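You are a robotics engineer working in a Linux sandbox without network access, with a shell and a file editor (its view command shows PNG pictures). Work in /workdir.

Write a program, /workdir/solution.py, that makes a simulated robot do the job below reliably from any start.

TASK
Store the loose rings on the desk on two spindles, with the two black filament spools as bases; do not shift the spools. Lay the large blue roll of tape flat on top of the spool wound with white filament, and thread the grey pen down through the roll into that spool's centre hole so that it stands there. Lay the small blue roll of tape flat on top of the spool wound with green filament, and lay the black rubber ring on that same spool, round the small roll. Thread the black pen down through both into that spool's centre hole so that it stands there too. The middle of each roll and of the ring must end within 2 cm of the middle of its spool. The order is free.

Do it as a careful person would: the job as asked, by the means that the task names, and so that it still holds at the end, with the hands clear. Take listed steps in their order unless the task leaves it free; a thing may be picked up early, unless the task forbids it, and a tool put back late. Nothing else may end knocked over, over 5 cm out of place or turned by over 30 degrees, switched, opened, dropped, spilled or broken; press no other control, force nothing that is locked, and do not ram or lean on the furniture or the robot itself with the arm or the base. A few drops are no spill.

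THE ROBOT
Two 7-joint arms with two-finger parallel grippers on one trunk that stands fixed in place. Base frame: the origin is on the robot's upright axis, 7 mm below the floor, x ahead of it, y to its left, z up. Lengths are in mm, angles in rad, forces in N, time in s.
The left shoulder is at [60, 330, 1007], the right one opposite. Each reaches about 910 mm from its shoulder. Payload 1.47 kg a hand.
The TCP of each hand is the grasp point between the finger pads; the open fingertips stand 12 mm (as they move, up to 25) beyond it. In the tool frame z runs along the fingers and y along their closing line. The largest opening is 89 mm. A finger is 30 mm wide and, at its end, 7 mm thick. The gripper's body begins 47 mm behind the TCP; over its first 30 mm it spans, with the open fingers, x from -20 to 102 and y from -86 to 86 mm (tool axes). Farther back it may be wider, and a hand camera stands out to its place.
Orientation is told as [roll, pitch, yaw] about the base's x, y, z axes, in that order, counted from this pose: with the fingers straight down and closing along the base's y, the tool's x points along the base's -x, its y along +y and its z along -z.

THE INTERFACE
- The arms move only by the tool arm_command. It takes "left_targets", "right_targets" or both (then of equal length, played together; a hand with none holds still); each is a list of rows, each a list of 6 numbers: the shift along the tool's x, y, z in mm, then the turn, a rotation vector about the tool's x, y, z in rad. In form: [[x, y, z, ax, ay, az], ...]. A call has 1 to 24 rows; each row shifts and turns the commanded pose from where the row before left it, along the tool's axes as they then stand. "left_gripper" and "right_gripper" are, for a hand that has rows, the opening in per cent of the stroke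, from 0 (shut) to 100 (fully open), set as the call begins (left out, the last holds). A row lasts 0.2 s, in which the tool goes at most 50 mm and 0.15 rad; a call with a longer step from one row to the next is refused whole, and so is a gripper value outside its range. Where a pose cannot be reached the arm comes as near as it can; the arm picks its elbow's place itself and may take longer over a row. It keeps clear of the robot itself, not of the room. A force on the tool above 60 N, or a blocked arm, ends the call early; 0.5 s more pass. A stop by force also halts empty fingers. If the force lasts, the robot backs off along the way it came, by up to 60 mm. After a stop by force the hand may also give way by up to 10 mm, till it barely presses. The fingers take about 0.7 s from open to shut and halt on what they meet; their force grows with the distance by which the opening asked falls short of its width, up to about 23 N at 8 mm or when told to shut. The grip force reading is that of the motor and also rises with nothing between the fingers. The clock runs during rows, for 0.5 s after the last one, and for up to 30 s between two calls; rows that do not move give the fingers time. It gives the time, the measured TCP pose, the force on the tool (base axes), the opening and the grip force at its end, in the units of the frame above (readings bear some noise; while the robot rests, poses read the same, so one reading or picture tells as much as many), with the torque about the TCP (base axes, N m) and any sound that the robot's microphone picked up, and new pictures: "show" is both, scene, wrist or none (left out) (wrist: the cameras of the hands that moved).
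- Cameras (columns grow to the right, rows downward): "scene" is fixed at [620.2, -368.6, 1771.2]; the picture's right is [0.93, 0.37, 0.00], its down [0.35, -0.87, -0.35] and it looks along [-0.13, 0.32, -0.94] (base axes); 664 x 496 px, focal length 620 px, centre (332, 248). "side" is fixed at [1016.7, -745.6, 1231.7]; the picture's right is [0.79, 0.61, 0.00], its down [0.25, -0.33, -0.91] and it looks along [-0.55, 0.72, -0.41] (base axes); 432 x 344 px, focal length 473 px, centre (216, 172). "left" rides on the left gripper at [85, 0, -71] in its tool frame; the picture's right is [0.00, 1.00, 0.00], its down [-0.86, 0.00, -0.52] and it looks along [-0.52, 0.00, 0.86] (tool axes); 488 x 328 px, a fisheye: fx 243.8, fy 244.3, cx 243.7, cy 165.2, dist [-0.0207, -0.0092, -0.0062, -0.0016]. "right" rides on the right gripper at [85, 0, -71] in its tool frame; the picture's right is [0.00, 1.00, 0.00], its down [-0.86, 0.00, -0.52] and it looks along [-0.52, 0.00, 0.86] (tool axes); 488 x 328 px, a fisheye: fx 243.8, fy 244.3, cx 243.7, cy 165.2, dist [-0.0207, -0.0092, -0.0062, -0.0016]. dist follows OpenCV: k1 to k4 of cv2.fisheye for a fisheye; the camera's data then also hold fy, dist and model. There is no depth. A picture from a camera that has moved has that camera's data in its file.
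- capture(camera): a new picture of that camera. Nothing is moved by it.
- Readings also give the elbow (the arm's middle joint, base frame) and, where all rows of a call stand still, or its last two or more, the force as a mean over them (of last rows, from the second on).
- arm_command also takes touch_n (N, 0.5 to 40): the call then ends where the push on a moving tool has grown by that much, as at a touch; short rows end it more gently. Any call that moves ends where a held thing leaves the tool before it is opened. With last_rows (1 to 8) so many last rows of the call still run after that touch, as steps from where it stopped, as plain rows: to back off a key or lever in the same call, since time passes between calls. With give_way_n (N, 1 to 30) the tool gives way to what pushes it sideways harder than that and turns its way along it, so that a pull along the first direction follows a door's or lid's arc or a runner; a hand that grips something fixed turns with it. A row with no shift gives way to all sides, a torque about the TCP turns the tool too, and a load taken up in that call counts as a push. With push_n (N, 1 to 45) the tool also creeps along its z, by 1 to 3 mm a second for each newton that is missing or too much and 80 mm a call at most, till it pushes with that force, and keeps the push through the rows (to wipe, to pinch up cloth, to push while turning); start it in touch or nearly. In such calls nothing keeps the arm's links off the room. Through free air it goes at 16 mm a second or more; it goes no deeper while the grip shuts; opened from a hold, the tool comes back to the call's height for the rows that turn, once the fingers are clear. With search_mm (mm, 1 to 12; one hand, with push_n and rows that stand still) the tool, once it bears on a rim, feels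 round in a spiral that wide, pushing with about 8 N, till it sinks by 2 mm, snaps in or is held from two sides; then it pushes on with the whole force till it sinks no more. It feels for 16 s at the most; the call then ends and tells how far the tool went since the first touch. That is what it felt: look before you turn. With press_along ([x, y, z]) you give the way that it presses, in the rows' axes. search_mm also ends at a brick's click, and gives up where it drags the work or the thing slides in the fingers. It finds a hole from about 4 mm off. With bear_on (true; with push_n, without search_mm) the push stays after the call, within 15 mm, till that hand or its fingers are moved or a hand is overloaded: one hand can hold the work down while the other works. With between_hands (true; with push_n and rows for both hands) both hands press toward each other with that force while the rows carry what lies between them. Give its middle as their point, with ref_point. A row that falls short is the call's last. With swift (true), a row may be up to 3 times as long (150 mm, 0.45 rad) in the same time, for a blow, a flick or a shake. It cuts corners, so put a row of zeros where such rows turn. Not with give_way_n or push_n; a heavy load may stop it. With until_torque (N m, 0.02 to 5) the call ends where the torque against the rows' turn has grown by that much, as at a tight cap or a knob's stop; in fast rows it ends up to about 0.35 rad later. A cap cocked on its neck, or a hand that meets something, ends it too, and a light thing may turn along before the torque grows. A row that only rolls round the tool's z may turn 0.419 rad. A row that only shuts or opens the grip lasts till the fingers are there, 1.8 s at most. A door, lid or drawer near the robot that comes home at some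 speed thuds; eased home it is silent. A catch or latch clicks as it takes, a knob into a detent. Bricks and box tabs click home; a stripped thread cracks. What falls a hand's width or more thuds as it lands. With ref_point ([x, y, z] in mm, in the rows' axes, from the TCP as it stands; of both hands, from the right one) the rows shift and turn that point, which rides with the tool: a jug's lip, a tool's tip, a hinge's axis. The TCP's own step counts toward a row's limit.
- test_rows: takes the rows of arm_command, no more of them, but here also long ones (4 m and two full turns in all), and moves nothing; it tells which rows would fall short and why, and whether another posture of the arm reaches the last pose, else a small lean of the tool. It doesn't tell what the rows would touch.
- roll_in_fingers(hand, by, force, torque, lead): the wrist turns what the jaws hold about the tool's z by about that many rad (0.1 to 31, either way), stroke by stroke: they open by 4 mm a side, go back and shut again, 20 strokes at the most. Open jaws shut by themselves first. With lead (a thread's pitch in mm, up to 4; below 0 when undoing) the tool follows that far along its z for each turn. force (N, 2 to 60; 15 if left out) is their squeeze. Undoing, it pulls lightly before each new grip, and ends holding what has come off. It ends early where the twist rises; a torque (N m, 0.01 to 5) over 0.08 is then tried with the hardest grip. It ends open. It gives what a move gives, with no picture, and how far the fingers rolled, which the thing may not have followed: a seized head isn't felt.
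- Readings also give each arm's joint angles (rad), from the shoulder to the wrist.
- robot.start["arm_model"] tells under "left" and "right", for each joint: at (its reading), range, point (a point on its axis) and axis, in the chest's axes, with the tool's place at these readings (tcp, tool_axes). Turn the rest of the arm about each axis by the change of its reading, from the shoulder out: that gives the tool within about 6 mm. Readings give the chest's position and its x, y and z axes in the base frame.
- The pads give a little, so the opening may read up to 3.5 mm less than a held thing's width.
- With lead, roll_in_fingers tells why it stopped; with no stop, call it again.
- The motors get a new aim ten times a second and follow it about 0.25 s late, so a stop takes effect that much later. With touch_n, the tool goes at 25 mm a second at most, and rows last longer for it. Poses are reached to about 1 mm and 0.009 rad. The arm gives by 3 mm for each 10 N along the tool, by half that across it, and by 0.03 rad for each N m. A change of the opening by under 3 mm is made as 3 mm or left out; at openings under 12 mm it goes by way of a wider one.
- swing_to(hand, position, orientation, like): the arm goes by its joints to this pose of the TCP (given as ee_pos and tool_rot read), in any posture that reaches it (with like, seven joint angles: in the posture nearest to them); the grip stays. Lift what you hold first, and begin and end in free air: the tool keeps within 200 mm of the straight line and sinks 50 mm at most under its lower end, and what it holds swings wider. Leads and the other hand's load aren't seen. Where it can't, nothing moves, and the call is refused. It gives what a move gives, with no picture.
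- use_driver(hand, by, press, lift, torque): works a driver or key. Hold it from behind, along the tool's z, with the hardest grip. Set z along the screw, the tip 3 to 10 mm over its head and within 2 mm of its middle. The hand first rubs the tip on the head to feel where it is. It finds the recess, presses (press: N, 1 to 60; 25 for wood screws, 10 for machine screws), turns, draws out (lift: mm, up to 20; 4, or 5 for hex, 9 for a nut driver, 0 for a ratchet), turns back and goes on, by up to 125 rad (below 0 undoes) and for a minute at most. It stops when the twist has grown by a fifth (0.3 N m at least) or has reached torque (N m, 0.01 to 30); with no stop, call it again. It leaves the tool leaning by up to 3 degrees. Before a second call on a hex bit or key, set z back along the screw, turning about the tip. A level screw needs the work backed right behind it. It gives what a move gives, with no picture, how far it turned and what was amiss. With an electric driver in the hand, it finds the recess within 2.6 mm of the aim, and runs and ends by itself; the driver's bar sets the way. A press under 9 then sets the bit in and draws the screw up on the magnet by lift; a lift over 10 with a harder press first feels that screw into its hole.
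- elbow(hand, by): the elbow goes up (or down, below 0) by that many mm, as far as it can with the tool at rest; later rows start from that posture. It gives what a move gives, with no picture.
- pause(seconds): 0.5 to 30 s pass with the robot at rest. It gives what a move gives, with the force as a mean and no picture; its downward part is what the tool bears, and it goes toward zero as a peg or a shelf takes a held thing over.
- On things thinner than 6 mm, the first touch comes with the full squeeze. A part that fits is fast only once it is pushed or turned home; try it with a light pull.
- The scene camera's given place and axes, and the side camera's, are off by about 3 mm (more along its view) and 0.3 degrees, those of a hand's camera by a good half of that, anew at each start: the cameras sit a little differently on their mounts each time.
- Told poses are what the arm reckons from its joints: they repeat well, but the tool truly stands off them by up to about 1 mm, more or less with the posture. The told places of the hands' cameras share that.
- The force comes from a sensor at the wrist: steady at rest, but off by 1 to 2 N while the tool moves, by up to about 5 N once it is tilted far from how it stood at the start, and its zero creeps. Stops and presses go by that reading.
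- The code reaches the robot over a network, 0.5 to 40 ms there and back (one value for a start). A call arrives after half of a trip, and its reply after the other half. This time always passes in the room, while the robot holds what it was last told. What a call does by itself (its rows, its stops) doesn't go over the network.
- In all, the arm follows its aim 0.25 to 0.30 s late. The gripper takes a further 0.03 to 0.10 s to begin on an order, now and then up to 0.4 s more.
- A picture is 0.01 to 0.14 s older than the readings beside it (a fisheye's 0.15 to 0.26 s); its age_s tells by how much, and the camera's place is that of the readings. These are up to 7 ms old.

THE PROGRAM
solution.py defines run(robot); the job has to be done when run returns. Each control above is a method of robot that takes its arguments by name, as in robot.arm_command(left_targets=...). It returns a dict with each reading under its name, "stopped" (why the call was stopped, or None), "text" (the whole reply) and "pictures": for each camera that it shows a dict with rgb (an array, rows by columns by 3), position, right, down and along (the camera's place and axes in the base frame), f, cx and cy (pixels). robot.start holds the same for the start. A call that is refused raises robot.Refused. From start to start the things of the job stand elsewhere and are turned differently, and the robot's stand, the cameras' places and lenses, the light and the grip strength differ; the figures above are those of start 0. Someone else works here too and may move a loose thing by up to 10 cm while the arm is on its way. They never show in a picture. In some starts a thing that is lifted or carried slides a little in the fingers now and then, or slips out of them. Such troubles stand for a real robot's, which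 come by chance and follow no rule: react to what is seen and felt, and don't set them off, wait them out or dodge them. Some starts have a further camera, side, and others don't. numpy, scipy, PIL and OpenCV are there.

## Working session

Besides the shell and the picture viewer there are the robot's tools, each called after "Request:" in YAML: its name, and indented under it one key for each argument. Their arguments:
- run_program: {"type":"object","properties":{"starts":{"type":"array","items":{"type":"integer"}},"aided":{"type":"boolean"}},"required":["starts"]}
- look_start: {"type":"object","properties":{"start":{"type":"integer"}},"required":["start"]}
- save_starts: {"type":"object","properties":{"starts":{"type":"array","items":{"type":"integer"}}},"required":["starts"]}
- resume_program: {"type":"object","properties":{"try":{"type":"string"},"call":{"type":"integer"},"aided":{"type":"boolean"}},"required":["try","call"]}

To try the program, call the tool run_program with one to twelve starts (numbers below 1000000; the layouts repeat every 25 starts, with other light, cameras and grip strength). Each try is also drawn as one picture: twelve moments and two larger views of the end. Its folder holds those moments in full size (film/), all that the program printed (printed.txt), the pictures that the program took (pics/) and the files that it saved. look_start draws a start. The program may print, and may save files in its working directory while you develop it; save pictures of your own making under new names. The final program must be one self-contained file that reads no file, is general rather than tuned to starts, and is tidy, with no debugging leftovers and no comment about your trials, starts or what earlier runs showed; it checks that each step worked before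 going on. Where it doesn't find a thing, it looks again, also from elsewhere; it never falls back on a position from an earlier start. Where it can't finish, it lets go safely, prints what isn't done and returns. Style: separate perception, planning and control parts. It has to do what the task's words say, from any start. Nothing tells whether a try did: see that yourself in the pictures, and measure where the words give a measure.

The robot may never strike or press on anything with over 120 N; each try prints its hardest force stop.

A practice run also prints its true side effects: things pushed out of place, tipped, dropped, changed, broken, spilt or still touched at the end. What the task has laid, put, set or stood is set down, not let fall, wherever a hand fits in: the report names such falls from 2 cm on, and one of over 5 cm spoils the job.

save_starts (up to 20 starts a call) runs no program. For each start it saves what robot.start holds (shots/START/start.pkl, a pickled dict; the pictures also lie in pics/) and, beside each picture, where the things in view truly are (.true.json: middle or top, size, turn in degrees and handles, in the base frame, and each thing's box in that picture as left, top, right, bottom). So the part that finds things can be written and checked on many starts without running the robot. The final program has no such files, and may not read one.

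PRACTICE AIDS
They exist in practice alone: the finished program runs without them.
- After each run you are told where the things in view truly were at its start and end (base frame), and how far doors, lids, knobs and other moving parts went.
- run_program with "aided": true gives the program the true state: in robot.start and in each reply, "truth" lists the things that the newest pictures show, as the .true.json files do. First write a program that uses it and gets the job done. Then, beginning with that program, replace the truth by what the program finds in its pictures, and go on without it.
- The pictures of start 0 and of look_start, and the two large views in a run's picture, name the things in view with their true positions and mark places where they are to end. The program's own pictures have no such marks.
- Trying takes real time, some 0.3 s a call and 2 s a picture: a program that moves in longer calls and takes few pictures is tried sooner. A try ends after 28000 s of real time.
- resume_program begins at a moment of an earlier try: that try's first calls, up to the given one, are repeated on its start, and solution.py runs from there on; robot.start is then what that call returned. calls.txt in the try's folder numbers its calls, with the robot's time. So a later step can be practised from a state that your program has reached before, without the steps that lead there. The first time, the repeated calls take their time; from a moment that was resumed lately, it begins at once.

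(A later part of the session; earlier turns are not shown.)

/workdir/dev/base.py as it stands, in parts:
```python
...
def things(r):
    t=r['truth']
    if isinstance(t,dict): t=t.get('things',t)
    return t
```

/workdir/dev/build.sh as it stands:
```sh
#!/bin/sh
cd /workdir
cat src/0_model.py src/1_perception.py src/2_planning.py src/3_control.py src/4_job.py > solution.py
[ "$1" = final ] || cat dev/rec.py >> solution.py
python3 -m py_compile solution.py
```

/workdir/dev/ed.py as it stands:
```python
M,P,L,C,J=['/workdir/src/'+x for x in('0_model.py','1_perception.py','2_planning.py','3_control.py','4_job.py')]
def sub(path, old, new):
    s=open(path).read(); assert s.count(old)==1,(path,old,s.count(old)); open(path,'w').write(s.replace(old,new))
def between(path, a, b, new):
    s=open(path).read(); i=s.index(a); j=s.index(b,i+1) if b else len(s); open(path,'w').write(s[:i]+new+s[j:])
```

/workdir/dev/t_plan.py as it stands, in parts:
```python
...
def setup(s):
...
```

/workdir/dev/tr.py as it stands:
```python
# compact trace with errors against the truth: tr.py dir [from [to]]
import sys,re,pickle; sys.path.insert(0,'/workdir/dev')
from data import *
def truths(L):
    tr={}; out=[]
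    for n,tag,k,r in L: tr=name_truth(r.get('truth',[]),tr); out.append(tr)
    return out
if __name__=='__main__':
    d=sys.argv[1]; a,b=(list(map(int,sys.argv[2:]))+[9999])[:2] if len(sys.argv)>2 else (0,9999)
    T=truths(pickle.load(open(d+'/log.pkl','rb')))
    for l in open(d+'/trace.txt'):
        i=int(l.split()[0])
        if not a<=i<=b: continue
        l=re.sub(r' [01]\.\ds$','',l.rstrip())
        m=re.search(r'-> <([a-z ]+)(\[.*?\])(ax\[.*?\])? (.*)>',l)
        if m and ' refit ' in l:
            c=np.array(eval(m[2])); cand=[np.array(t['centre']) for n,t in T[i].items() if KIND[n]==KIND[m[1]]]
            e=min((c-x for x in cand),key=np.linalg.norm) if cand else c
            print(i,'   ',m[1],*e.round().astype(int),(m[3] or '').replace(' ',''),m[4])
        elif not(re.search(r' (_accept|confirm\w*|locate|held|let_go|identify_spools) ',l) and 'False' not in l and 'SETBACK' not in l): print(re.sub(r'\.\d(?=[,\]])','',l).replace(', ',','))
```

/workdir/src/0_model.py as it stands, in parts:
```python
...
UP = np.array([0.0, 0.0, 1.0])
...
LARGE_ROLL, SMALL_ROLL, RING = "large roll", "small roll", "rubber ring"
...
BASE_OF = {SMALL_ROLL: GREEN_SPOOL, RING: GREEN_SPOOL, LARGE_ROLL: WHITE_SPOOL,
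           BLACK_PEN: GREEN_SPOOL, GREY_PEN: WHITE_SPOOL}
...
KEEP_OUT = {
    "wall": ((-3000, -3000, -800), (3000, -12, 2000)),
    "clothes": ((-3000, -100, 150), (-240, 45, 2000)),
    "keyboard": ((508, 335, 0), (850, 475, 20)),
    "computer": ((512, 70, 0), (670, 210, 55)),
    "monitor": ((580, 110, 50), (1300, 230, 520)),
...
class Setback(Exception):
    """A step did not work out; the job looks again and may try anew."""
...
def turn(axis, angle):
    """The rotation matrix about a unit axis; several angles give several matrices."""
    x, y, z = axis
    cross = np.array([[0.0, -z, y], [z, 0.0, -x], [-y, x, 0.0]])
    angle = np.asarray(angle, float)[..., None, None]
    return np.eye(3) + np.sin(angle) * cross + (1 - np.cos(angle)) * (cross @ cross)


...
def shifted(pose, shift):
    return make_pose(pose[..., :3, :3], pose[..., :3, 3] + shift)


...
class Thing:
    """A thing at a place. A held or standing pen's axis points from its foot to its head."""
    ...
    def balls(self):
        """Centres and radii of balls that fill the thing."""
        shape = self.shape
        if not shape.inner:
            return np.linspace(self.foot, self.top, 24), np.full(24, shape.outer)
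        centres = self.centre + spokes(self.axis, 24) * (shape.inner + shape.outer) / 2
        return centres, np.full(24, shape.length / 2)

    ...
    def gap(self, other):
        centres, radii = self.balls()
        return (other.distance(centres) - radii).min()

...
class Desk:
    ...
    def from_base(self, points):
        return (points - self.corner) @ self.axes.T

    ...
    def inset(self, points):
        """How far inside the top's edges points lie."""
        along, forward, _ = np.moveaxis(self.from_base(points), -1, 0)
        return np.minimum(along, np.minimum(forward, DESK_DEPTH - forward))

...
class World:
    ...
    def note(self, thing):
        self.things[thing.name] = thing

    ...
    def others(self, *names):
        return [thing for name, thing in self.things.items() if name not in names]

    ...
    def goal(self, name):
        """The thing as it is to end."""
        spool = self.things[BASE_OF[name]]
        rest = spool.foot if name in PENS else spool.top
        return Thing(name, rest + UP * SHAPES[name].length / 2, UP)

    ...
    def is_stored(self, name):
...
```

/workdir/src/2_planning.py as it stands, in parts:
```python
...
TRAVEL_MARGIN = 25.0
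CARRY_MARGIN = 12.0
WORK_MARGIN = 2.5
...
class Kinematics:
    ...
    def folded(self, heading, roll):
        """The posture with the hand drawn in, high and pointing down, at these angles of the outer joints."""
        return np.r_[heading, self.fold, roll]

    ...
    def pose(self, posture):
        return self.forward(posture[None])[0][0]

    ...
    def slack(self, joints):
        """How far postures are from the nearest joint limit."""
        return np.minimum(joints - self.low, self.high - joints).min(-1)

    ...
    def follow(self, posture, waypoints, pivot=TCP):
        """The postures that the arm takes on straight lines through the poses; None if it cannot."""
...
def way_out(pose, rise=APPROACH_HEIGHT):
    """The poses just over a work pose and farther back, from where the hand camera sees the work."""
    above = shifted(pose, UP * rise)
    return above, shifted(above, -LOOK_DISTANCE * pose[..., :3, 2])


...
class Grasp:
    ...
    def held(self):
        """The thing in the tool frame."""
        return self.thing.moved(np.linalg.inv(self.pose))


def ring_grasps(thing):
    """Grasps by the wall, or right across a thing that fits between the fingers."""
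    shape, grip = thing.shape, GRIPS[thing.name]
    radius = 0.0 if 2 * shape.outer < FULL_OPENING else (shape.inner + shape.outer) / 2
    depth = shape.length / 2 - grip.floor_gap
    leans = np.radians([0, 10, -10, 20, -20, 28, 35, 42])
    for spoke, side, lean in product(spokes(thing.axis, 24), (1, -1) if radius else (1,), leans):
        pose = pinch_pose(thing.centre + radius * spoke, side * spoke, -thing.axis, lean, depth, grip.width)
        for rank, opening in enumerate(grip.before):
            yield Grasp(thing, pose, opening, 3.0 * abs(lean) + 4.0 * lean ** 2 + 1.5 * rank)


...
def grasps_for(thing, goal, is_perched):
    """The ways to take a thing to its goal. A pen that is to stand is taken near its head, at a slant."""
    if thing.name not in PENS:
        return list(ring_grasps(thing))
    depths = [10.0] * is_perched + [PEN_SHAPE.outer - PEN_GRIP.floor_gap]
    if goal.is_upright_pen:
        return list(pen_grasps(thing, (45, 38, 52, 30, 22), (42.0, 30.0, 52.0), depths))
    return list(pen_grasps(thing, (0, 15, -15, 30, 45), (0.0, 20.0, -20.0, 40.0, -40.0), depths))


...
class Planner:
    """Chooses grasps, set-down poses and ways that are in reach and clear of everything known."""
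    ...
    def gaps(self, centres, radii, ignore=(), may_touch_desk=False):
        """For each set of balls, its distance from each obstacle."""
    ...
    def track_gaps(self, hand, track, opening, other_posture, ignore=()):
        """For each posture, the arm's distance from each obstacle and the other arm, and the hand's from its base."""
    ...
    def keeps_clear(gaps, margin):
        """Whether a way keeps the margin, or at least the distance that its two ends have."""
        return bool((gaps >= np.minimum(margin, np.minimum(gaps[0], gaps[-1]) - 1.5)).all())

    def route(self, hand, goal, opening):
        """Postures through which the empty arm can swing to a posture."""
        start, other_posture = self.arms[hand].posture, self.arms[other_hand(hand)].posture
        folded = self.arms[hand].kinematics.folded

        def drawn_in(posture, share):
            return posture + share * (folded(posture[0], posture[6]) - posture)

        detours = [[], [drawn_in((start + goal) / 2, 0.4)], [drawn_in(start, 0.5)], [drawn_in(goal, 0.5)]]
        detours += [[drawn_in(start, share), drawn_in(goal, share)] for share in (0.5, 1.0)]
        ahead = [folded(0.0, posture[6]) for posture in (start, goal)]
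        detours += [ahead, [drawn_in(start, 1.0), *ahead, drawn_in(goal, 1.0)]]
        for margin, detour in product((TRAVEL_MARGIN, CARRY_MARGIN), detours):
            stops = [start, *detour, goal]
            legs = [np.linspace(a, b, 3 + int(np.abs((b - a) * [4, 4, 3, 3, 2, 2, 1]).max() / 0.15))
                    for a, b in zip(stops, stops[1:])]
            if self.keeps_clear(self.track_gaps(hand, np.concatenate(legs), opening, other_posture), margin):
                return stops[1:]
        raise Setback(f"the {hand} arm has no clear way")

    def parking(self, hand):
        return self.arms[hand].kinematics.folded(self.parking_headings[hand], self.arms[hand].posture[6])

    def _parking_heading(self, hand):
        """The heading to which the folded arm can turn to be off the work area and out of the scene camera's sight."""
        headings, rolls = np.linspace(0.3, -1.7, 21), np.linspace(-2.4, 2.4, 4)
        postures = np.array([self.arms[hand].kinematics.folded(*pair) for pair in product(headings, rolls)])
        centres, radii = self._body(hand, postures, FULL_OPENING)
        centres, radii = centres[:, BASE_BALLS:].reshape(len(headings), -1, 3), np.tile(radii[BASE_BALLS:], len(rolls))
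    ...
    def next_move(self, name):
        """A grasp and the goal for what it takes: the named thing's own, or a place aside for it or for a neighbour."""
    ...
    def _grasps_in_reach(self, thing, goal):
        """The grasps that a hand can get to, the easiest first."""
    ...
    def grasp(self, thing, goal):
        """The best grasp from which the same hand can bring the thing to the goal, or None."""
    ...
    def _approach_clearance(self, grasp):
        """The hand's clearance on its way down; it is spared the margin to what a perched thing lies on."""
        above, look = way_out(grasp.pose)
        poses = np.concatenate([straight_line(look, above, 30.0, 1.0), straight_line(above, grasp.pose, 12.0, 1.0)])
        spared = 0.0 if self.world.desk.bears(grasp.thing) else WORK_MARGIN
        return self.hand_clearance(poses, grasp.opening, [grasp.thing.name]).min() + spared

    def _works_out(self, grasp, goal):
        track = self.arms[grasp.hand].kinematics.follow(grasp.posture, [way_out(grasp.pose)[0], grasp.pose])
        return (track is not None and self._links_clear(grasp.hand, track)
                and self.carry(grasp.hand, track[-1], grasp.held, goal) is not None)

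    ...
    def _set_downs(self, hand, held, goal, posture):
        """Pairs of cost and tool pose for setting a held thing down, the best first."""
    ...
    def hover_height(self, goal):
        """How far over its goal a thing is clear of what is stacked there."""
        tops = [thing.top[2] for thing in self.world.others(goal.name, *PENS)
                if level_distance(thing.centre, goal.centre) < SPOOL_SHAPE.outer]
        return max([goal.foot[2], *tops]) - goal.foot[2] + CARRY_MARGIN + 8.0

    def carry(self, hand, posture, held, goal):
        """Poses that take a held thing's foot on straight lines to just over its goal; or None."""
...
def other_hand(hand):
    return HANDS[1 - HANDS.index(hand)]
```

```bash
cd /workdir && export OMP_NUM_THREADS=1 && grep -h "next_move \[rubber" runs/03[12]_*/trace.txt runs/029*/trace.txt | grep -o "lean-\?[0-9]*" | sort | uniq -c; python3 - <<'E'
exec(open('dev/ed.py').read())
sub(L,"[0, 10, -10, 20, -20, 28, 35, 42]","[0, 10, -10, 20, -20, 28, 35, 42, 48, 54]")
E
dev/build.sh final; python3 - <<'E'
import sys; sys.path[:0]=['/workdir','/workdir/dev']
from t_plan import *
w,arms,P=setup(16); w.note(w.goal(SMALL_ROLL)); t=w.things[RING]; goal=w.goal(RING)
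G=P._grasps_in_reach(t,goal); print(len(G))
for g in G[:40]:
    k=arms[g.hand].kinematics; tr=k.follow(g.posture,[way_out(g.pose)[0],g.pose]); x=None
    if tr is not None:
        _,c,r=k.balls(tr); x=P.gaps(c[:,3:],r[3:]).min(0).round()
    print(g.hand,round(g.cost,1),'lean',round(np.degrees(np.arcsin(g.pose[2,0]))),g.opening,(g.pose[:3,3]-t.centre).round(),'clear',round(P._approach_clearance(g),1),len(P._set_downs(g.hand,g.held,goal,g.posture)),P._works_out(g,goal),x)
E
(python3 dev/t_plan.py 15 17 18 19 & python3 dev/t_plan.py 20 21 22 23 24; wait)
```

```text
      3 lean-10
     10 lean-20
      6 lean0
      2 lean10
      7 lean20
      4 lean28
10
right 7.0 lean 48 42.0 [-47.  36.  20.] clear 20.5 18 True [ 85. 154.  51. 163. 156. 127.  45.  55. 143. 250. 378. 138. 142. 210.
 211.]
right 7.4 lean 48 42.0 [-23. -55.  20.] clear 35.8 18 True [ 93. 156.  51. 177. 173. 127.  54.  58. 152. 254. 360. 123. 127. 195.
 221.]
right 8.1 lean 54 42.0 [-48.  36.  19.] clear 23.2 19 True [ 80. 154.  50. 157. 148. 128.  40.  52. 141. 252. 377. 145. 149. 217.
 212.]
right 8.1 lean 54 42.0 [-24. -55.  19.] clear 24.7 19 True [ 87. 155.  44. 176. 168. 127.  47.  51. 152. 259. 353. 125. 129. 197.
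 222.]
right 8.2 lean 54 42.0 [-55.  22.  19.] clear 24.7 19 True [ 88. 156.  32. 206. 198. 117.  57.  48. 172. 274. 395.  87.  87. 142.
 180.]
right 8.5 lean 48 29.0 [-47.  36.  20.] clear 19.3 18 True [ 85. 154.  51. 163. 156. 127.  45.  55. 143. 250. 378. 138. 142. 210.
 211.]
right 8.9 lean 48 29.0 [-23. -55.  20.] clear 35.8 18 True [ 93. 156.  51. 177. 173. 127.  54.  58. 152. 254. 360. 123. 127. 195.
 221.]
right 9.6 lean 54 29.0 [-48.  36.  19.] clear 22.0 19 True [ 80. 154.  50. 157. 148. 128.  40.  52. 141. 252. 377. 145. 149. 217.
 212.]
right 9.6 lean 54 29.0 [-24. -55.  19.] clear 24.7 19 True [ 87. 155.  44. 176. 168. 127.  47.  51. 152. 259. 353. 125. 129. 197.
 222.]
right 9.7 lean 54 29.0 [-55.  22.  19.] clear 24.7 19 True [ 88. 156.  32. 206. 198. 117.  57.  48. 172. 274. 395.  87.  87. 142.
 180.]
15 | [-0.  -0.3] | r c0.5 l0 o84 w2 0s | r c2.4 l-20 o42 w2 0s | l c0.4 l0 o42 w2 0s | r c1.7 l45 o28 w4 0s | r c0.9 l45 o28 w4 0s
20 | [-0.2 -0.4] | r c0.7 l0 o84 w2 0s | r c2.0 l-10 o42 w2 0s | l c0.4 l0 o42 w2 1s | l c1.6 l45 o28 w4 0s | l c1.7 l45 o28 w4 0s
21 | [-0.1 -0.2] | r c0.4 l0 o84 w2 0s | r c4.1 l28 o42 w2 1s | l c0.4 l0 o42 w3 0s | r c1.6 l45 o28 w4 0s | l c1.0 l45 o28 w4 0s
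17 | [-1. -0.] | l c1.5 l10 o84 w2 0s | l c0.6 l0 o42 w2 1s | l c0.9 l0 o42 w2 0s | l c1.4 l45 o28 w4 0s | l c1.1 l45 o28 w4 0s
18 | [-0.3 -0.1] | r c0.6 l0 o84 w2 0s | l c4.2 l28 o42 w2 0s | l c0.3 l0 o42 w2 0s | r c1.6 l45 o28 w4 0s | l c1.0 l45 o28 w4 0s
22 | [-0.2 -0.1] | r c0.4 l0 o84 w2 0s | l c2.1 l20 o42 w2 1s | l c0.5 l0 o42 w2 0s | l c1.6 l38 o28 w4 0s | r c0.9 l45 o28 w4 0s
23 | [-0.2 -0.4] | r c0.6 l0 o84 w2 0s | r c2.0 l20 o42 w2 1s | l c0.4 l0 o42 w2 0s | r c1.4 l45 o28 w4 0s | l c1.0 l45 o28 w4 0s
19 | [-1. -0.] | l c1.2 l10 o84 w2 1s | l c0.4 l0 o42 w2 0s | l c0.5 l0 o42 w2 0s | l c3.1 l38 o28 w4 1s | l c1.9 l45 o28 w4 0s
24 | [-0.1 -0.2] | r c0.5 l0 o84 w2 0s | r c2.1 l20 o42 w2 0s | l c0.4 l0 o42 w2 0s | r c1.1 l45 o28 w4 0s | r c1.3 l45 o28 w4 0s
```

```bash
cd /workdir && export OMP_NUM_THREADS=1 && cat > dev/t_stress.py <<'E'
# planning with one thing displaced by up to 10 cm
import sys,signal; sys.path[:0]=['/workdir','/workdir/dev']
from t_plan import *
class TO(Exception): pass
def h(*a): raise TO()
signal.signal(signal.SIGALRM,h)
def case(c):
    s=c%25; w,arms,P=setup(s); rng=np.random.default_rng(c); m=list(BASE_OF)[(c//25)%5]
    for _ in range(200):
        a=rng.uniform(0,7); t=w.things[m]; t=Thing(m,t.centre+rng.uniform(40,100)*np.array([np.cos(a),np.sin(a),0]),turn(UP,rng.uniform(-.6,.6))@t.axis)
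        b=t.balls()
        if min(t.gap(o) for o in w.others(m))>4 and w.desk.inset(b[0]).min()>8 and P.gaps(*b,[m],True).min()>4 and min(np.linalg.norm(t.centre-x.kinematics.shoulder) for x in arms.values())<935: w.note(t); break
    return w,arms,P,m
if __name__=='__main__':
  for c in eval(sys.argv[1]):
    w,arms,P,m=case(c); o=[]; t0=time.time(); info=f'{c} L{c%25} {m} {w.things[m].centre[:2].round()} desk{w.desk.from_base(w.things[m].centre)[:2].round()}'
    for n in BASE_OF:
        signal.alarm(60)
        try:
            for k in range(4):
                g,goal=P.next_move(n)
                try:
                    oh=other_hand(g.hand); P.route(oh,P.parking(oh),30.); arms[oh].posture=P.parking(oh); P.route(g.hand,g.posture,30.)
                except Setback: o.append('noway:'+n)
                kin=arms[g.hand].kinematics; q=kin.follow(g.posture,[way_out(g.pose)[0],g.pose])[-1]
                way=P.carry(g.hand,q,g.held,goal); fin=shifted(way[-1],-UP*P.hover_height(goal))
                q=kin.follow(q,way,g.held.foot)[-1]; arms[g.hand].posture=kin.follow(q,[fin,*way_out(fin)])[-1]
                w.note(goal)
                if w.is_stored(n): break
                o.append('relay:'+goal.name)
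            else: o.append('LOOP:'+n)
        except Setback: o.append('NONE:'+n+' d%.0f'%min(np.linalg.norm(w.things[n].centre-x.kinematics.shoulder) for x in arms.values()))
        except TO: o.append('TIMEOUT:'+n)
        signal.alarm(0)
    print(info,'%.0fs'%(time.time()-t0),*o,flush=True)
E
(python3 dev/t_stress.py "range(0,500,2)" > /tmp/s1.txt 2>&1 & python3 dev/t_stress.py "range(1,500,2)" > /tmp/s2.txt 2>&1; wait); cat /tmp/s1.txt /tmp/s2.txt | wc -l;  cat /tmp/s1.txt /tmp/s2.txt | grep -v "s$" | sort -n
```

```text
Still running in the background as job /tmp/bash_jobs.1000/a06b52312245 (pid 8984).
```

```bash
cat /tmp/bash_jobs.1000/a06b52312245/stdout
```

```text
500
1 L1 small roll [361. 561.] desk[114. 203.] 6s relay:black pen
26 L1 rubber ring [594. 588.] desk[348. 178.] 6s relay:black pen
37 L12 rubber ring [850. -18.] desk[410. 171.] 3s noway:large roll noway:black pen noway:grey pen
40 L15 rubber ring [903. -47.] desk[420. 101.] 2s NONE:rubber ring d929
51 L1 large roll [355. 686.] desk[109.  77.] 6s relay:black pen
99 L24 black pen [ 634. -188.] desk[357. 426.] 3s NONE:black pen d646
101 L1 grey pen [410. 327.] desk[161. 437.] 6s relay:black pen
126 L1 small roll [402. 544.] desk[155. 220.] 6s relay:black pen
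135 L10 small roll [485. 146.] desk[ 67. 295.] 2s noway:black pen
151 L1 rubber ring [587. 586.] desk[340. 180.] 6s relay:black pen
171 L21 rubber ring [901.  45.] desk[413.  75.] 2s NONE:rubber ring d927
176 L1 large roll [348. 672.] desk[102.  92.] 6s relay:black pen
200 L0 black pen [ 603. -292.] desk[396. 434.] 8s relay:black pen
201 L1 black pen [630. 320.] desk[381. 446.] 10s relay:black pen
204 L4 black pen [ 583. -151.] desk[335. 436.] 3s relay:black pen
216 L16 black pen [ 604. -244.] desk[352. 459.] 2s NONE:black pen d608
226 L1 grey pen [309. 305.] desk[ 60. 458.] 7s relay:black pen
242 L17 grey pen [530. 340.] desk[219. 329.] 9s relay:grey pen
251 L1 small roll [362. 542.] desk[115. 221.] 6s relay:black pen
276 L1 rubber ring [684. 582.] desk[437. 184.] 6s relay:black pen
287 L12 rubber ring [843. -15.] desk[403. 174.] 3s noway:large roll noway:black pen noway:grey pen
291 L16 rubber ring [899.   5.] desk[384.  75.] 2s NONE:rubber ring d934
301 L1 large roll [390. 687.] desk[144.  77.] 6s relay:black pen
310 L10 large roll [613. 266.] desk[ 88. 121.] 2s noway:black pen
325 L0 black pen [ 557. -292.] desk[366. 468.] 8s relay:black pen
329 L4 black pen [ 578. -136.] desk[321. 428.] 3s relay:black pen
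345 L20 black pen [ 628. -276.] desk[442. 437.] 8s relay:black pen
351 L1 grey pen [380. 389.] desk[132. 375.] 5s relay:black pen
376 L1 small roll [366. 595.] desk[119. 168.] 6s relay:black pen
401 L1 rubber ring [655. 542.] desk[408. 225.] 6s relay:black pen
426 L1 large roll [368. 690.] desk[122.  74.] 6s relay:black pen
450 L0 black pen [ 568. -320.] desk[394. 478.] 6s relay:black pen
454 L4 black pen [ 595. -242.] desk[401. 500.] 3s noway:black pen
476 L1 grey pen [416. 326.] desk[167. 438.] 6s relay:black pen
```

```bash
cd /workdir && export OMP_NUM_THREADS=1 && cat > /tmp/x.py <<'E'
import sys; sys.path[:0]=['/workdir','/workdir/dev']
from t_stress import *
import runpy
_route=Planner.route
def route(self,hand,goal,opening):
    try: return _route(self,hand,goal,opening)
    except Setback:
        print(hand,self.arms[hand].posture.round(2),goal.round(2),'other',self.arms[other_hand(hand)].posture.round(2))
        kc=self.keeps_clear; names=['desk',*self.world.things,*KEEP_OUT,'other','base']
        def k2(g,m):
            lim=np.minimum(m,np.minimum(g[0],g[-1])-1.5)
            if m<20: print('   ',[(names[j],int(g[0,j]),int(g[:,j].min()),int(g[-1,j]),f'{g[:,j].argmin()}/{len(g)}') for j in np.flatnonzero((g<lim).any(0))])
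            return False
        self.keeps_clear=k2
        try: _route(self,hand,goal,opening)
        finally: del self.keeps_clear
Planner.route=route
sys.argv=['x','[37,135,454]']; runpy.run_path('/workdir/dev/t_stress.py',run_name='__main__')
for c in (99,216):
    w,arms,P,m=case(c)
    for stage in (0,1):
        if stage:
            for n in (SMALL_ROLL,RING,LARGE_ROLL): w.note(w.goal(n))
        t=w.things[m]; print(c,stage,t.axis.round(2),{o.name:round(t.gap(o)) for o in w.others(m) if t.gap(o)<60},P.gaps(*t.balls(),[m],True)[-6:].round())
        G=P._grasps_in_reach(t,t); print(len(G),max(P._approach_clearance(g) for g in G))
        print(bool(P.grasp(t,w.goal(m))))
E
python3 /tmp/x.py
```

```text
right [-0.23  0.59  0.09  1.44  0.48  1.45 -2.21] [-0.1  -0.73  0.    2.34 -0.    1.53 -2.21] other [-0.1  -0.73  0.    2.34 -0.    1.53 -2.51]
    [('chair back', 15, 4, 169, '6/38')]
    [('chair back', 15, 2, 169, '6/40')]
    [('chair back', 15, -2, 169, '6/40')]
    [('chair back', 15, 4, 169, '6/41')]
    [('chair back', 15, -2, 169, '6/43')]
    [('chair back', 15, -1, 169, '5/47')]
    [('chair back', 15, 8, 169, '6/46')]
    [('chair back', 15, -1, 169, '5/58')]
right [-0.23  0.59  0.09  1.44  0.48  1.45 -2.21] [-0.1  -0.73  0.    2.34 -0.    1.53 -2.21] other [ 0.3   0.52  0.12  1.46 -0.06  1.17 -2.01]
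    [('chair back', 15, 4, 169, '6/38')]
    [('chair back', 15, 2, 169, '6/40')]
    [('chair back', 15, -2, 169, '6/40')]
    [('chair back', 15, 4, 169, '6/41')]
    [('chair back', 15, -2, 169, '6/43')]
    [('chair back', 15, -1, 169, '5/47')]
    [('chair back', 15, 8, 169, '6/46')]
    [('chair back', 15, -1, 169, '5/58')]
right [-0.23  0.59  0.09  1.44  0.48  1.45 -2.21] [-0.1  -0.73  0.    2.34 -0.    1.53 -2.21] other [0.12 0.82 0.67 1.35 0.23 0.58 2.07]
    [('chair back', 15, 4, 169, '6/38')]
    [('chair back', 15, 2, 169, '6/40')]
    [('chair back', 15, -2, 169, '6/40')]
    [('chair back', 15, 4, 169, '6/41')]
    [('chair back', 15, -2, 169, '6/43')]
    [('chair back', 15, -1, 169, '5/47')]
    [('chair back', 15, 8, 169, '6/46')]
    [('chair back', 15, -1, 169, '5/58')]
37 L12 rubber ring [850. -18.] desk[410. 171.] 3s noway:large roll noway:black pen noway:grey pen
left [ 0.36  0.42  0.12  1.57 -0.05  1.15 -1.08] [ 1.19  0.75  0.    1.44 -0.94  1.3   2.16] other [-0.1  -0.73  0.    2.34  0.    1.53 -1.8 ]
    [('other', 302, 7, 13, '22/25')]
    [('other', 302, -3, 13, '28/35')]
    [('other', 302, 1, 13, '42/45')]
    [('other', 302, -16, 13, '37/47')]
    [('other', 302, -16, 13, '55/65')]
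    [('other', 302, -16, 13, '91/100')]
    [('other', 302, 1, 13, '96/99')]
    [('other', 302, -16, 13, '136/145')]
135 L10 small roll [485. 146.] desk[ 67. 295.] 3s noway:black pen
right [-0.2  -0.73  0.    2.34 -0.    1.53 -1.14] [-0.2   0.88  0.    1.07  0.48  1.66 -2.37] other [-0.   -0.73  0.    2.34  0.    1.53  2.61]
    [('chair back', 180, 0, 7, '42/46')]
    [('chair back', 180, 0, 7, '44/48')]
    [('chair back', 180, 0, 7, '45/49')]
    [('chair back', 180, 0, 7, '44/48')]
    [('chair back', 180, 0, 7, '47/51')]
    [('chair back', 180, 0, 7, '56/60')]
    [('chair back', 180, 5, 7, '61/65')]
    [('chair back', 180, 0, 7, '72/76')]
454 L4 black pen [ 595. -242.] desk[401. 500.] 3s noway:black pen
99 0 [ 0.32 -0.95  0.  ] {'white spool': 57, 'green spool': 6} [398. 533.  86. 189. 203. 313.]
378 -3.29563212969704
True
99 1 [ 0.32 -0.95  0.  ] {'rubber ring': 32, 'small roll': 48, 'white spool': 57, 'green spool': 6} [398. 533.  86. 189. 203. 313.]
378 -7.065914056780258
False
216 0 [ 0.42 -0.91  0.  ] {'white spool': 44, 'green spool': 9} [443. 521.  86. 221. 226. 292.]
358 0.7474983841786056
True
216 1 [ 0.42 -0.91  0.  ] {'rubber ring': 33, 'small roll': 51, 'large roll': 58, 'white spool': 44, 'green spool': 9} [443. 521.  86. 221. 226. 292.]
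358 -5.984975943253611
False
```

```bash
cd /workdir && export OMP_NUM_THREADS=1 && python3 - <<'E'
exec(open('dev/ed.py').read())
between(L,'    def route(self, hand, goal, opening):','    def parking(self, hand):','''    def route(self, hand, goal, opening):
        """Postures through which the empty arm can swing to a posture."""
        start, other_posture = self.arms[hand].posture, self.arms[other_hand(hand)].posture
        for margin, detour in self._detours(self.arms[hand].kinematics, start, goal):
            stops = [start, *detour, goal]
            legs = [np.linspace(a, b, 3 + int(np.abs((b - a) * [4, 4, 3, 3, 2, 2, 1]).max() / 0.15))
                    for a, b in zip(stops, stops[1:])]
            if self.keeps_clear(self.track_gaps(hand, np.concatenate(legs), opening, other_posture), margin):
                return stops[1:]
        raise Setback(f"the {hand} arm has no clear way")

    @staticmethod
    def _detours(kinematics, start, goal):
        """Pairs of margin and postures to pass: first with the hand drawn in, then scattered round the direct way."""
        def drawn_in(posture, share):
            return posture + share * (kinematics.folded(posture[0], posture[6]) - posture)

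        detours = [[], [drawn_in((start + goal) / 2, 0.4)], [drawn_in(start, 0.5)], [drawn_in(goal, 0.5)]]
        detours += [[drawn_in(start, share), drawn_in(goal, share)] for share in (0.5, 1.0)]
        ahead = [kinematics.folded(0.0, posture[6]) for posture in (start, goal)]
        detours += [ahead, [drawn_in(start, 1.0), *ahead, drawn_in(goal, 1.0)]]
        yield from product((TRAVEL_MARGIN, CARRY_MARGIN), detours)
        random = np.random.default_rng(0)
        scattered = start + random.random((200, 1)) * (goal - start) + random.normal(0.0, 0.25, (200, 7))
        detours += [[posture] for posture in scattered if kinematics.slack(posture) > 0.0]
        yield from product((TRAVEL_MARGIN, CARRY_MARGIN, WORK_MARGIN), detours)

''')
sub(L,"(0.0, 20.0, -20.0, 40.0, -40.0)","(0.0, 20.0, -20.0, 40.0, -40.0, 52.0, 61.0)")
sub(L,"35, 42, 48, 54]","35, 42, 48, 54, 60]")
E
dev/build.sh final; awk 'length>120' src/*; (python3 dev/t_stress.py "[37,135,454,287,310,99]" & python3 dev/t_stress.py "[216,40,171,291]"; wait)
```

```text
37 L12 rubber ring [850. -18.] desk[410. 171.] 3s
135 L10 small roll [485. 146.] desk[ 67. 295.] 3s
454 L4 black pen [ 595. -242.] desk[401. 500.] 3s
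287 L12 rubber ring [843. -15.] desk[403. 174.] 3s
216 L16 black pen [ 604. -244.] desk[352. 459.] 11s relay:black pen
40 L15 rubber ring [903. -47.] desk[420. 101.] 2s
310 L10 large roll [613. 266.] desk[ 88. 121.] 3s
171 L21 rubber ring [901.  45.] desk[413.  75.] 2s NONE:rubber ring d927
99 L24 black pen [ 634. -188.] desk[357. 426.] 3s NONE:black pen d646
291 L16 rubber ring [899.   5.] desk[384.  75.] 2s NONE:rubber ring d934
```

```bash
cd /workdir && dev/build.sh
```

```text
(no output)
```

Request:
run_program:
  starts: [16,41,66,91]
  aided: true

```text
start 16: the program ran to its end; ended at 266 s after 185 calls; force stops 0; side effects: none; picture: runs/035_start16/film.png
truly, at the start (base frame, mm): masking tape middle [692.0, 153.0, 758.0], turned 39.0 degrees; filament spool middle [596.0, -75.0, 765.0], turned 134.0 degrees; pen middle [464.0, 19.0, 750.0], turned 13.0 degrees; insulating tape middle [559.0, 115.0, 755.0], turned -32.0 degrees; filament spool middle [669.0, -209.0, 765.0], turned -127.0 degrees; ball stand middle [894.0, -40.0, 755.0], turned 39.0 degrees; pen middle [558.0, -284.0, 750.0], turned -61.0 degrees; flannel shirt middle [411.0, 604.0, 1445.0], turned -46.0 degrees
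truly, at the end (base frame, mm): masking tape middle [595.0, -77.0, 798.0], turned 20.0 degrees; filament spool middle [596.0, -75.0, 765.0], turned 134.0 degrees; pen middle [597.0, -76.0, 815.0], turned 150.0 degrees; insulating tape middle [668.0, -209.0, 795.0], turned -62.0 degrees; filament spool middle [669.0, -209.0, 765.0], turned -127.0 degrees; ball stand middle [661.0, -207.0, 795.0], turned 53.0 degrees; pen middle [669.0, -208.0, 815.0], turned 60.0 degrees; flannel shirt middle [411.0, 604.0, 1445.0], turned -46.0 degrees
truly, parts that move: keyboard one key slides from 0 (shut) to 3 (open) mm: -0 at the start, -0 to -0 on the way, -0 at the end; keyboard esc key slides from 0 (shut) to 3 (open) mm: -0 at the start, -0 to -0 on the way, -0 at the end; keyboard letter q key slides from 0 (shut) to 3 (open) mm: -0 at the start, -0 to -0 on the way, -0 at the end; keyboard letter a key slides from 0 (shut) to 3 (open) mm: -0 at the start, -0 to -0 on the way, -0 at the end; keyboard letter z key slides from 0 (shut) to 3 (open) mm: -0 at the start, -0 to -0 on the way, -0 at the end; keyboard two key slides from 0 (shut) to 3 (open) mm: -0 at the start, -0 to -0 on the way, -0 at the end; keyboard letter w key slides from 0 (shut) to 3 (open) mm: -0 at the start, -0 to -0 on the way, -0 at the end; keyboard letter s key slides from 0 (shut) to 3 (open) mm: -0 at the start, -0 to -0 on the way, -0 at the end

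start 41: the program ran to its end; ended at 261 s after 185 calls; force stops 0; side effects: none; picture: runs/035_start41/film.png
truly, at the start (base frame, mm): masking tape middle [692.0, 153.0, 758.0], turned 39.0 degrees; filament spool middle [596.0, -75.0, 765.0], turned 134.0 degrees; pen middle [464.0, 19.0, 750.0], turned 13.0 degrees; insulating tape middle [559.0, 115.0, 755.0], turned -32.0 degrees; filament spool middle [669.0, -209.0, 765.0], turned -127.0 degrees; ball stand middle [894.0, -40.0, 755.0], turned 39.0 degrees; pen middle [558.0, -284.0, 750.0], turned -61.0 degrees; flannel shirt middle [411.0, 604.0, 1445.0], turned -46.0 degrees; keyboard esc key middle [748.0, -360.0, 760.0], slid to -0.0 (shut 0.0, open 3.0)
truly, at the end (base frame, mm): masking tape middle [595.0, -77.0, 798.0], turned 19.0 degrees; filament spool middle [596.0, -75.0, 765.0], turned 134.0 degrees; pen middle [597.0, -75.0, 815.0], turned -90.0 degrees; insulating tape middle [667.0, -208.0, 795.0], turned -61.0 degrees; filament spool middle [669.0, -209.0, 765.0], turned -127.0 degrees; ball stand middle [662.0, -213.0, 795.0], turned 15.0 degrees; pen middle [667.0, -206.0, 815.0], turned -129.0 degrees; flannel shirt middle [411.0, 604.0, 1445.0], turned -46.0 degrees
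truly, parts that move: keyboard esc key slides from 0 (shut) to 3 (open) mm: -0 at the start, -0 to -0 on the way, -0 at the end; keyboard one key slides from 0 (shut) to 3 (open) mm: -0 at the start, -0 to -0 on the way, -0 at the end; keyboard letter q key slides from 0 (shut) to 3 (open) mm: -0 at the start, -0 to -0 on the way, -0 at the end; keyboard letter a key slides from 0 (shut) to 3 (open) mm: -0 at the start, -0 to -0 on the way, -0 at the end; keyboard letter z key slides from 0 (shut) to 3 (open) mm: -0 at the start, -0 to -0 on the way, -0 at the end; keyboard two key slides from 0 (shut) to 3 (open) mm: -0 at the start, -0 to -0 on the way, -0 at the end; keyboard letter w key slides from 0 (shut) to 3 (open) mm: -0 at the start, -0 to -0 on the way, -0 at the end; keyboard letter s key slides from 0 (shut) to 3 (open) mm: -0 at the start, -0 to -0 on the way, -0 at the end

start 66: the program ran to its end; ended at 420 s after 297 calls; force stops 0; side effects: none; picture: runs/035_start66/film.png
truly, at the start (base frame, mm): masking tape middle [692.0, 153.0, 758.0], turned 39.0 degrees; filament spool middle [596.0, -75.0, 765.0], turned 134.0 degrees; pen middle [464.0, 19.0, 750.0], turned 13.0 degrees; insulating tape middle [559.0, 115.0, 755.0], turned -32.0 degrees; filament spool middle [669.0, -209.0, 765.0], turned -127.0 degrees; ball stand middle [894.0, -40.0, 755.0], turned 39.0 degrees; pen middle [558.0, -284.0, 750.0], turned -61.0 degrees; flannel shirt middle [411.0, 604.0, 1445.0], turned -46.0 degrees; keyboard esc key middle [748.0, -360.0, 760.0], slid to -0.0 (shut 0.0, open 3.0); keyboard letter z key middle [771.0, -356.0, 760.0], slid to -0.0 (shut 0.0, open 3.0); keyboard letter a key middle [781.0, -337.0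, 760.0], slid to -0.0 (shut 0.0, open 3.0); keyboard letter x key middle [784.0, -370.0, 760.0], slid to -0.0 (shut 0.0, open 3.0); keyboard letter q key middle [791.0, -320.0, 760.0], slid to -0.0 (shut 0.0, open 3.0); keyboard letter s key middle [794.0, -352.0, 760.0], slid to -0.0 (shut 0.0, open 3.0); keyboard one key middle [801.0, -301.0, 760.0], slid to -0.0 (shut 0.0, open 3.0); keyboard letter c key middle [797.0, -385.0, 760.0], slid to -0.0 (shut 0.0, open 3.0)
truly, at the end (base frame, mm): masking tape middle [595.0, -76.0, 798.0], turned 20.0 degrees; filament spool middle [596.0, -75.0, 765.0], turned 134.0 degrees; pen middle [596.0, -76.0, 815.0], turned -90.0 degrees; insulating tape middle [667.0, -209.0, 795.0], turned -61.0 degrees; filament spool middle [669.0, -209.0, 765.0], turned -127.0 degrees; ball stand middle [661.0, -207.0, 795.0], turned 54.0 degrees; pen middle [668.0, -208.0, 815.0], turned -170.0 degrees; flannel shirt middle [411.0, 604.0, 1445.0], turned -46.0 degrees
truly, parts that move: keyboard esc key slides from 0 (shut) to 3 (open) mm: -0 at the start, -0 to -0 on the way, -0 at the end; keyboard letter z key slides from 0 (shut) to 3 (open) mm: -0 at the start, -0 to -0 on the way, -0 at the end; keyboard letter a key slides from 0 (shut) to 3 (open) mm: -0 at the start, -0 to -0 on the way, -0 at the end; keyboard letter x key slides from 0 (shut) to 3 (open) mm: -0 at the start, -0 to -0 on the way, -0 at the end; keyboard letter q key slides from 0 (shut) to 3 (open) mm: -0 at the start, -0 to -0 on the way, -0 at the end; keyboard letter s key slides from 0 (shut) to 3 (open) mm: -0 at the start, -0 to -0 on the way, -0 at the end; keyboard one key slides from 0 (shut) to 3 (open) mm: -0 at the start, -0 to -0 on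 the way, -0 at the end; keyboard letter c key slides from 0 (shut) to 3 (open) mm: -0 at the start, -0 to -0 on the way, -0 at the end
Setback: the rubber ring could not be gripped.

start 91: the program ran to its end; ended at 275 s after 185 calls; force stops 0; side effects: none; picture: runs/035_start91/film.png
truly, at the start (base frame, mm): masking tape middle [692.0, 153.0, 758.0], turned 39.0 degrees; filament spool middle [596.0, -75.0, 765.0], turned 134.0 degrees; pen middle [464.0, 19.0, 750.0], turned 13.0 degrees; insulating tape middle [559.0, 115.0, 755.0], turned -32.0 degrees; filament spool middle [669.0, -209.0, 765.0], turned -127.0 degrees; ball stand middle [894.0, -40.0, 755.0], turned 39.0 degrees; pen middle [558.0, -284.0, 750.0], turned -61.0 degrees; keyboard esc key middle [748.0, -360.0, 760.0], slid to -0.0 (shut 0.0, open 3.0); keyboard letter z key middle [771.0, -356.0, 760.0], slid to -0.0 (shut 0.0, open 3.0); keyboard letter a key middle [781.0, -337.0, 760.0], slid to -0.0 (shut 0.0, open 3.0); keyboard letter q key middle [791.0, -320.0, 760.0], slid to -0.0 (shut 0.0, open 3.0); keyboard letter x key middle [784.0, -370.0, 760.0], slid to -0.0 (shut 0.0, open 3.0); keyboard one key middle [801.0, -301.0, 760.0], slid to -0.0 (shut 0.0, open 3.0); keyboard letter s key middle [794.0, -352.0, 760.0], slid to -0.0 (shut 0.0, open 3.0); keyboard letter w key middle [804.0, -334.0, 760.0], slid to -0.0 (shut 0.0, open 3.0); keyboard two key middle [814.0, -316.0, 760.0], slid to -0.0 (shut 0.0, open 3.0)
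truly, at the end (base frame, mm): masking tape middle [596.0, -74.0, 798.0], turned 19.0 degrees; filament spool middle [596.0, -75.0, 765.0], turned 134.0 degrees; pen middle [596.0, -76.0, 815.0], turned -150.0 degrees; insulating tape middle [667.0, -208.0, 795.0], turned -62.0 degrees; filament spool middle [669.0, -210.0, 765.0], turned -126.0 degrees; ball stand middle [658.0, -210.0, 795.0], turned 16.0 degrees; pen middle [667.0, -209.0, 815.0], turned -94.0 degrees; flannel shirt middle [411.0, 604.0, 1445.0], turned -46.0 degrees
truly, parts that move: keyboard esc key slides from 0 (shut) to 3 (open) mm: -0 at the start, -0 to -0 on the way, -0 at the end; keyboard letter z key slides from 0 (shut) to 3 (open) mm: -0 at the start, -0 to -0 on the way, -0 at the end; keyboard letter a key slides from 0 (shut) to 3 (open) mm: -0 at the start, -0 to -0 on the way, -0 at the end; keyboard letter q key slides from 0 (shut) to 3 (open) mm: -0 at the start, -0 to -0 on the way, -0 at the end; keyboard letter x key slides from 0 (shut) to 3 (open) mm: -0 at the start, -0 to -0 on the way, -0 at the end; keyboard one key slides from 0 (shut) to 3 (open) mm: -0 at the start, -0 to -0 on the way, -0 at the end; keyboard letter s key slides from 0 (shut) to 3 (open) mm: -0 at the start, -0 to -0 on the way, -0 at the end; keyboard letter w key slides from 0 (shut) to 3 (open) mm: -0 at the start, -0 to -0 on the way, -0 at the end
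```

```bash
cd /workdir && export OMP_NUM_THREADS=1 && python3 dev/res.py runs/035_* | cut -c1-250; grep -E "rubber|descend|desk_h" runs/035_start66/trace.txt | grep -vE "confirm \[|locate|adjusted|next_move" | awk '$1<150' | cut -c1-125 | head -48; for s in 16 41 91; do grep -E "accept.*rubber" runs/035_start$s/trace.txt | head -5 | cut -c1-100; done
```

```text
035_start16 186 1 8 2 1 1 sp 0 0 | repick 0 relower 0 around 0 unconf [] | 
035_start41 186 2 8 2 4 1 sp 0 0 | repick 1 relower 0 around 0 unconf [] | 
035_start66 298 2 8 1 1 1 sp 0 0 | repick 9 relower 0 around 3 unconf [('44', 'rubber'), ('52', 'rubber'), ('65', 'rubber'), ('78', 'rubber'), ('86', 'rubber'), ('94', 'rubber'), ('124', 'rubber'), ('137', 'rubber'), ('150', 'rubber')] | rubber ring 
035_start91 186 3 11 1 2 1 sp 0 1 | repick 0 relower 0 around 0 unconf [] | 
3   _accept [<rubber ring[890.8, -32.6, 749.6] v1.14 e1.00 c1.00>] -> True 0.0s
9   set_desk_height [743.76] -> None 0.0s
18   descend [G(right cost0.5 lean0 o84 [559.0, 114.0, 770.0])] -> True 0.0s
41    _accept [<rubber ring[893.6, -39.4, 753.4] v0.99 e0.84 c1.00>] -> True 0.0s
41   confirm_neighbours [rubber ring] -> None 0.0s
44    _accept [<rubber ring[893.3, -39.9, 753.4] v0.81 e0.64 c1.00>] -> False 0.0s
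45  pick_up [G(right cost8.2 lean48 o42 [868.0, -88.0, 773.0]) rubber ring[667.8, -209.2, 793.4]] -> False 0.4s
49    _accept [<rubber ring[894.0, -39.5, 753.4] v0.96 e0.77 c1.00>] -> True 0.0s
49   confirm_neighbours [rubber ring] -> None 0.0s
52    _accept [<rubber ring[893.4, -39.8, 753.4] v0.81 e0.68 c1.00>] -> False 0.0s
53  pick_up [G(right cost7.7 lean48 o42 [871.0, -94.0, 773.0]) rubber ring[667.8, -209.2, 793.4]] -> False 0.5s
57    _accept [<rubber ring[893.7, -39.1, 753.4] v0.96 e0.78 c1.00>] -> True 0.0s
57   confirm_neighbours [rubber ring] -> None 0.0s
60    _accept [<rubber ring[893.5, -39.7, 753.4] v0.81 e0.71 c1.00>] -> True 0.0s
62    set_desk_height [745.01] -> None 0.0s
63   descend [G(right cost7.7 lean48 o42 [871.0, -94.0, 773.0])] -> True 0.0s
65    _accept [<rubber ring[893.1, -39.8, 754.6] v0.81 e0.62 c1.00>] -> False 0.0s
66  pick_up [G(right cost7.7 lean48 o42 [871.0, -94.0, 773.0]) rubber ring[667.8, -209.2, 793.4]] -> False 0.6s
70    _accept [<rubber ring[893.8, -39.5, 754.6] v0.96 e0.80 c1.00>] -> True 0.0s
70   confirm_neighbours [rubber ring] -> None 0.0s
73    _accept [<rubber ring[893.5, -39.9, 754.6] v0.81 e0.75 c1.00>] -> True 0.0s
75    set_desk_height [744.91] -> None 0.0s
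76   descend [G(right cost7.7 lean48 o42 [871.0, -95.0, 774.0])] -> True 0.0s
78    _accept [<rubber ring[893.0, -39.8, 754.5] v0.81 e0.57 c1.00>] -> False 0.0s
79  pick_up [G(right cost7.7 lean48 o42 [871.0, -95.0, 774.0]) rubber ring[667.8, -209.2, 794.6]] -> False 0.6s
83    _accept [<rubber ring[893.5, -39.5, 754.5] v0.96 e0.83 c1.00>] -> True 0.0s
83   confirm_neighbours [rubber ring] -> None 0.0s
86    _accept [<rubber ring[893.4, -40.2, 754.5] v0.77 e0.67 c1.00>] -> False 0.0s
87  pick_up [G(right cost9.2 lean54 o42 [846.0, -4.0, 773.0]) rubber ring[667.8, -209.2, 794.5]] -> False 0.5s
91    _accept [<rubber ring[893.2, -39.9, 754.5] v0.96 e0.82 c1.00>] -> True 0.0s
91   confirm_neighbours [rubber ring] -> None 0.0s
94    _accept [<rubber ring[893.0, -40.0, 754.5] v0.81 e0.66 c1.00>] -> False 0.0s
95  pick_up [G(right cost11.2 lean48 o42 [871.0, -94.0, 774.0]) rubber ring[667.8, -209.2, 794.5]] -> False 0.5s
95 store [rubber ring] -> SETBACK the rubber ring could not be gripped 5.8s
103   _accept [<rubber ring[890.1, -33.5, 754.5] v1.14 e1.00 c1.00>] -> True 0.0s
112    _accept [<rubber ring[893.7, -41.1, 753.7]ax[0.0, 0.01, 1.0] v3.43 e0.99 c1.00>] -> True 0.0s
112   pinpoint [[] rubber ring] -> True 3.2s
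112  look_for [rubber ring] -> True 3.9s
116    _accept [<rubber ring[894.0, -39.6, 754.5] v0.96 e0.85 c1.00>] -> True 0.0s
116   confirm_neighbours [rubber ring] -> None 0.0s
119    _accept [<rubber ring[894.1, -40.0, 754.5] v0.81 e0.73 c1.00>] -> True 0.0s
121    set_desk_height [745.01] -> None 0.0s
122   descend [G(right cost10.3 lean48 o42 [847.0, -3.0, 774.0])] -> True 0.0s
124    _accept [<rubber ring[894.2, -40.0, 754.6] v0.81 e0.64 c1.00>] -> False 0.0s
125  pick_up [G(right cost10.3 lean48 o42 [847.0, -5.0, 774.0]) rubber ring[667.8, -209.2, 794.5]] -> False 0.6s
129    _accept [<rubber ring[893.6, -39.8, 754.6] v0.96 e0.88 c1.00>] -> True 0.0s
129   confirm_neighbours [rubber ring] -> None 0.0s
132    _accept [<rubber ring[893.9, -40.2, 754.6] v0.81 e0.69 c1.00>] -> True 0.0s
3   _accept [<rubber ring[896.0, -39.5, 749.6] v1.14 e1.00 c1.00>] -> True 0.0s
41    _accept [<rubber ring[893.4, -39.7, 752.7] v0.96 e0.99 c1.00>] -> True 0.0s
44    _accept [<rubber ring[893.4, -40.1, 752.7] v0.82 e0.98 c1.00>] -> True 0.0s
49    _accept [<rubber ring[893.6, -40.3, 755.1] v0.81 e0.89 c1.00>] -> True 0.0s
67    _accept [<rubber ring[660.6, -206.8, 795.1] v0.98 e0.74 c1.00>] -> True 0.0s
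3   _accept [<rubber ring[885.9, -41.9, 749.6] v1.14 e1.00 c1.00>] -> True 0.0s
41    _accept [<rubber ring[893.9, -40.0, 751.9] v0.99 e0.99 c1.00>] -> True 0.0s
45    _accept [<rubber ring[893.3, -40.1, 751.9] v0.96 e0.99 c1.00>] -> True 0.0s
48    _accept [<rubber ring[893.6, -40.4, 751.9] v0.83 e0.90 c1.00>] -> True 0.0s
53    _accept [<rubber ring[893.5, -40.1, 753.8] v0.81 e0.80 c1.00>] -> True 0.0s
3   _accept [<rubber ring[890.1, -42.4, 749.6] v1.14 e1.00 c1.00>] -> True 0.0s
41    _accept [<rubber ring[892.9, -40.2, 751.0] v0.99 e0.99 c1.00>] -> True 0.0s
44    _accept [<rubber ring[892.2, -39.8, 751.0] v0.81 e0.94 c1.00>] -> True 0.0s
49    _accept [<rubber ring[891.7, -39.6, 752.9] v0.81 e0.89 c1.00>] -> True 0.0s
67    _accept [<rubber ring[657.5, -210.1, 792.9] v0.96 e0.85 c1.00>] -> True 0.0s
```

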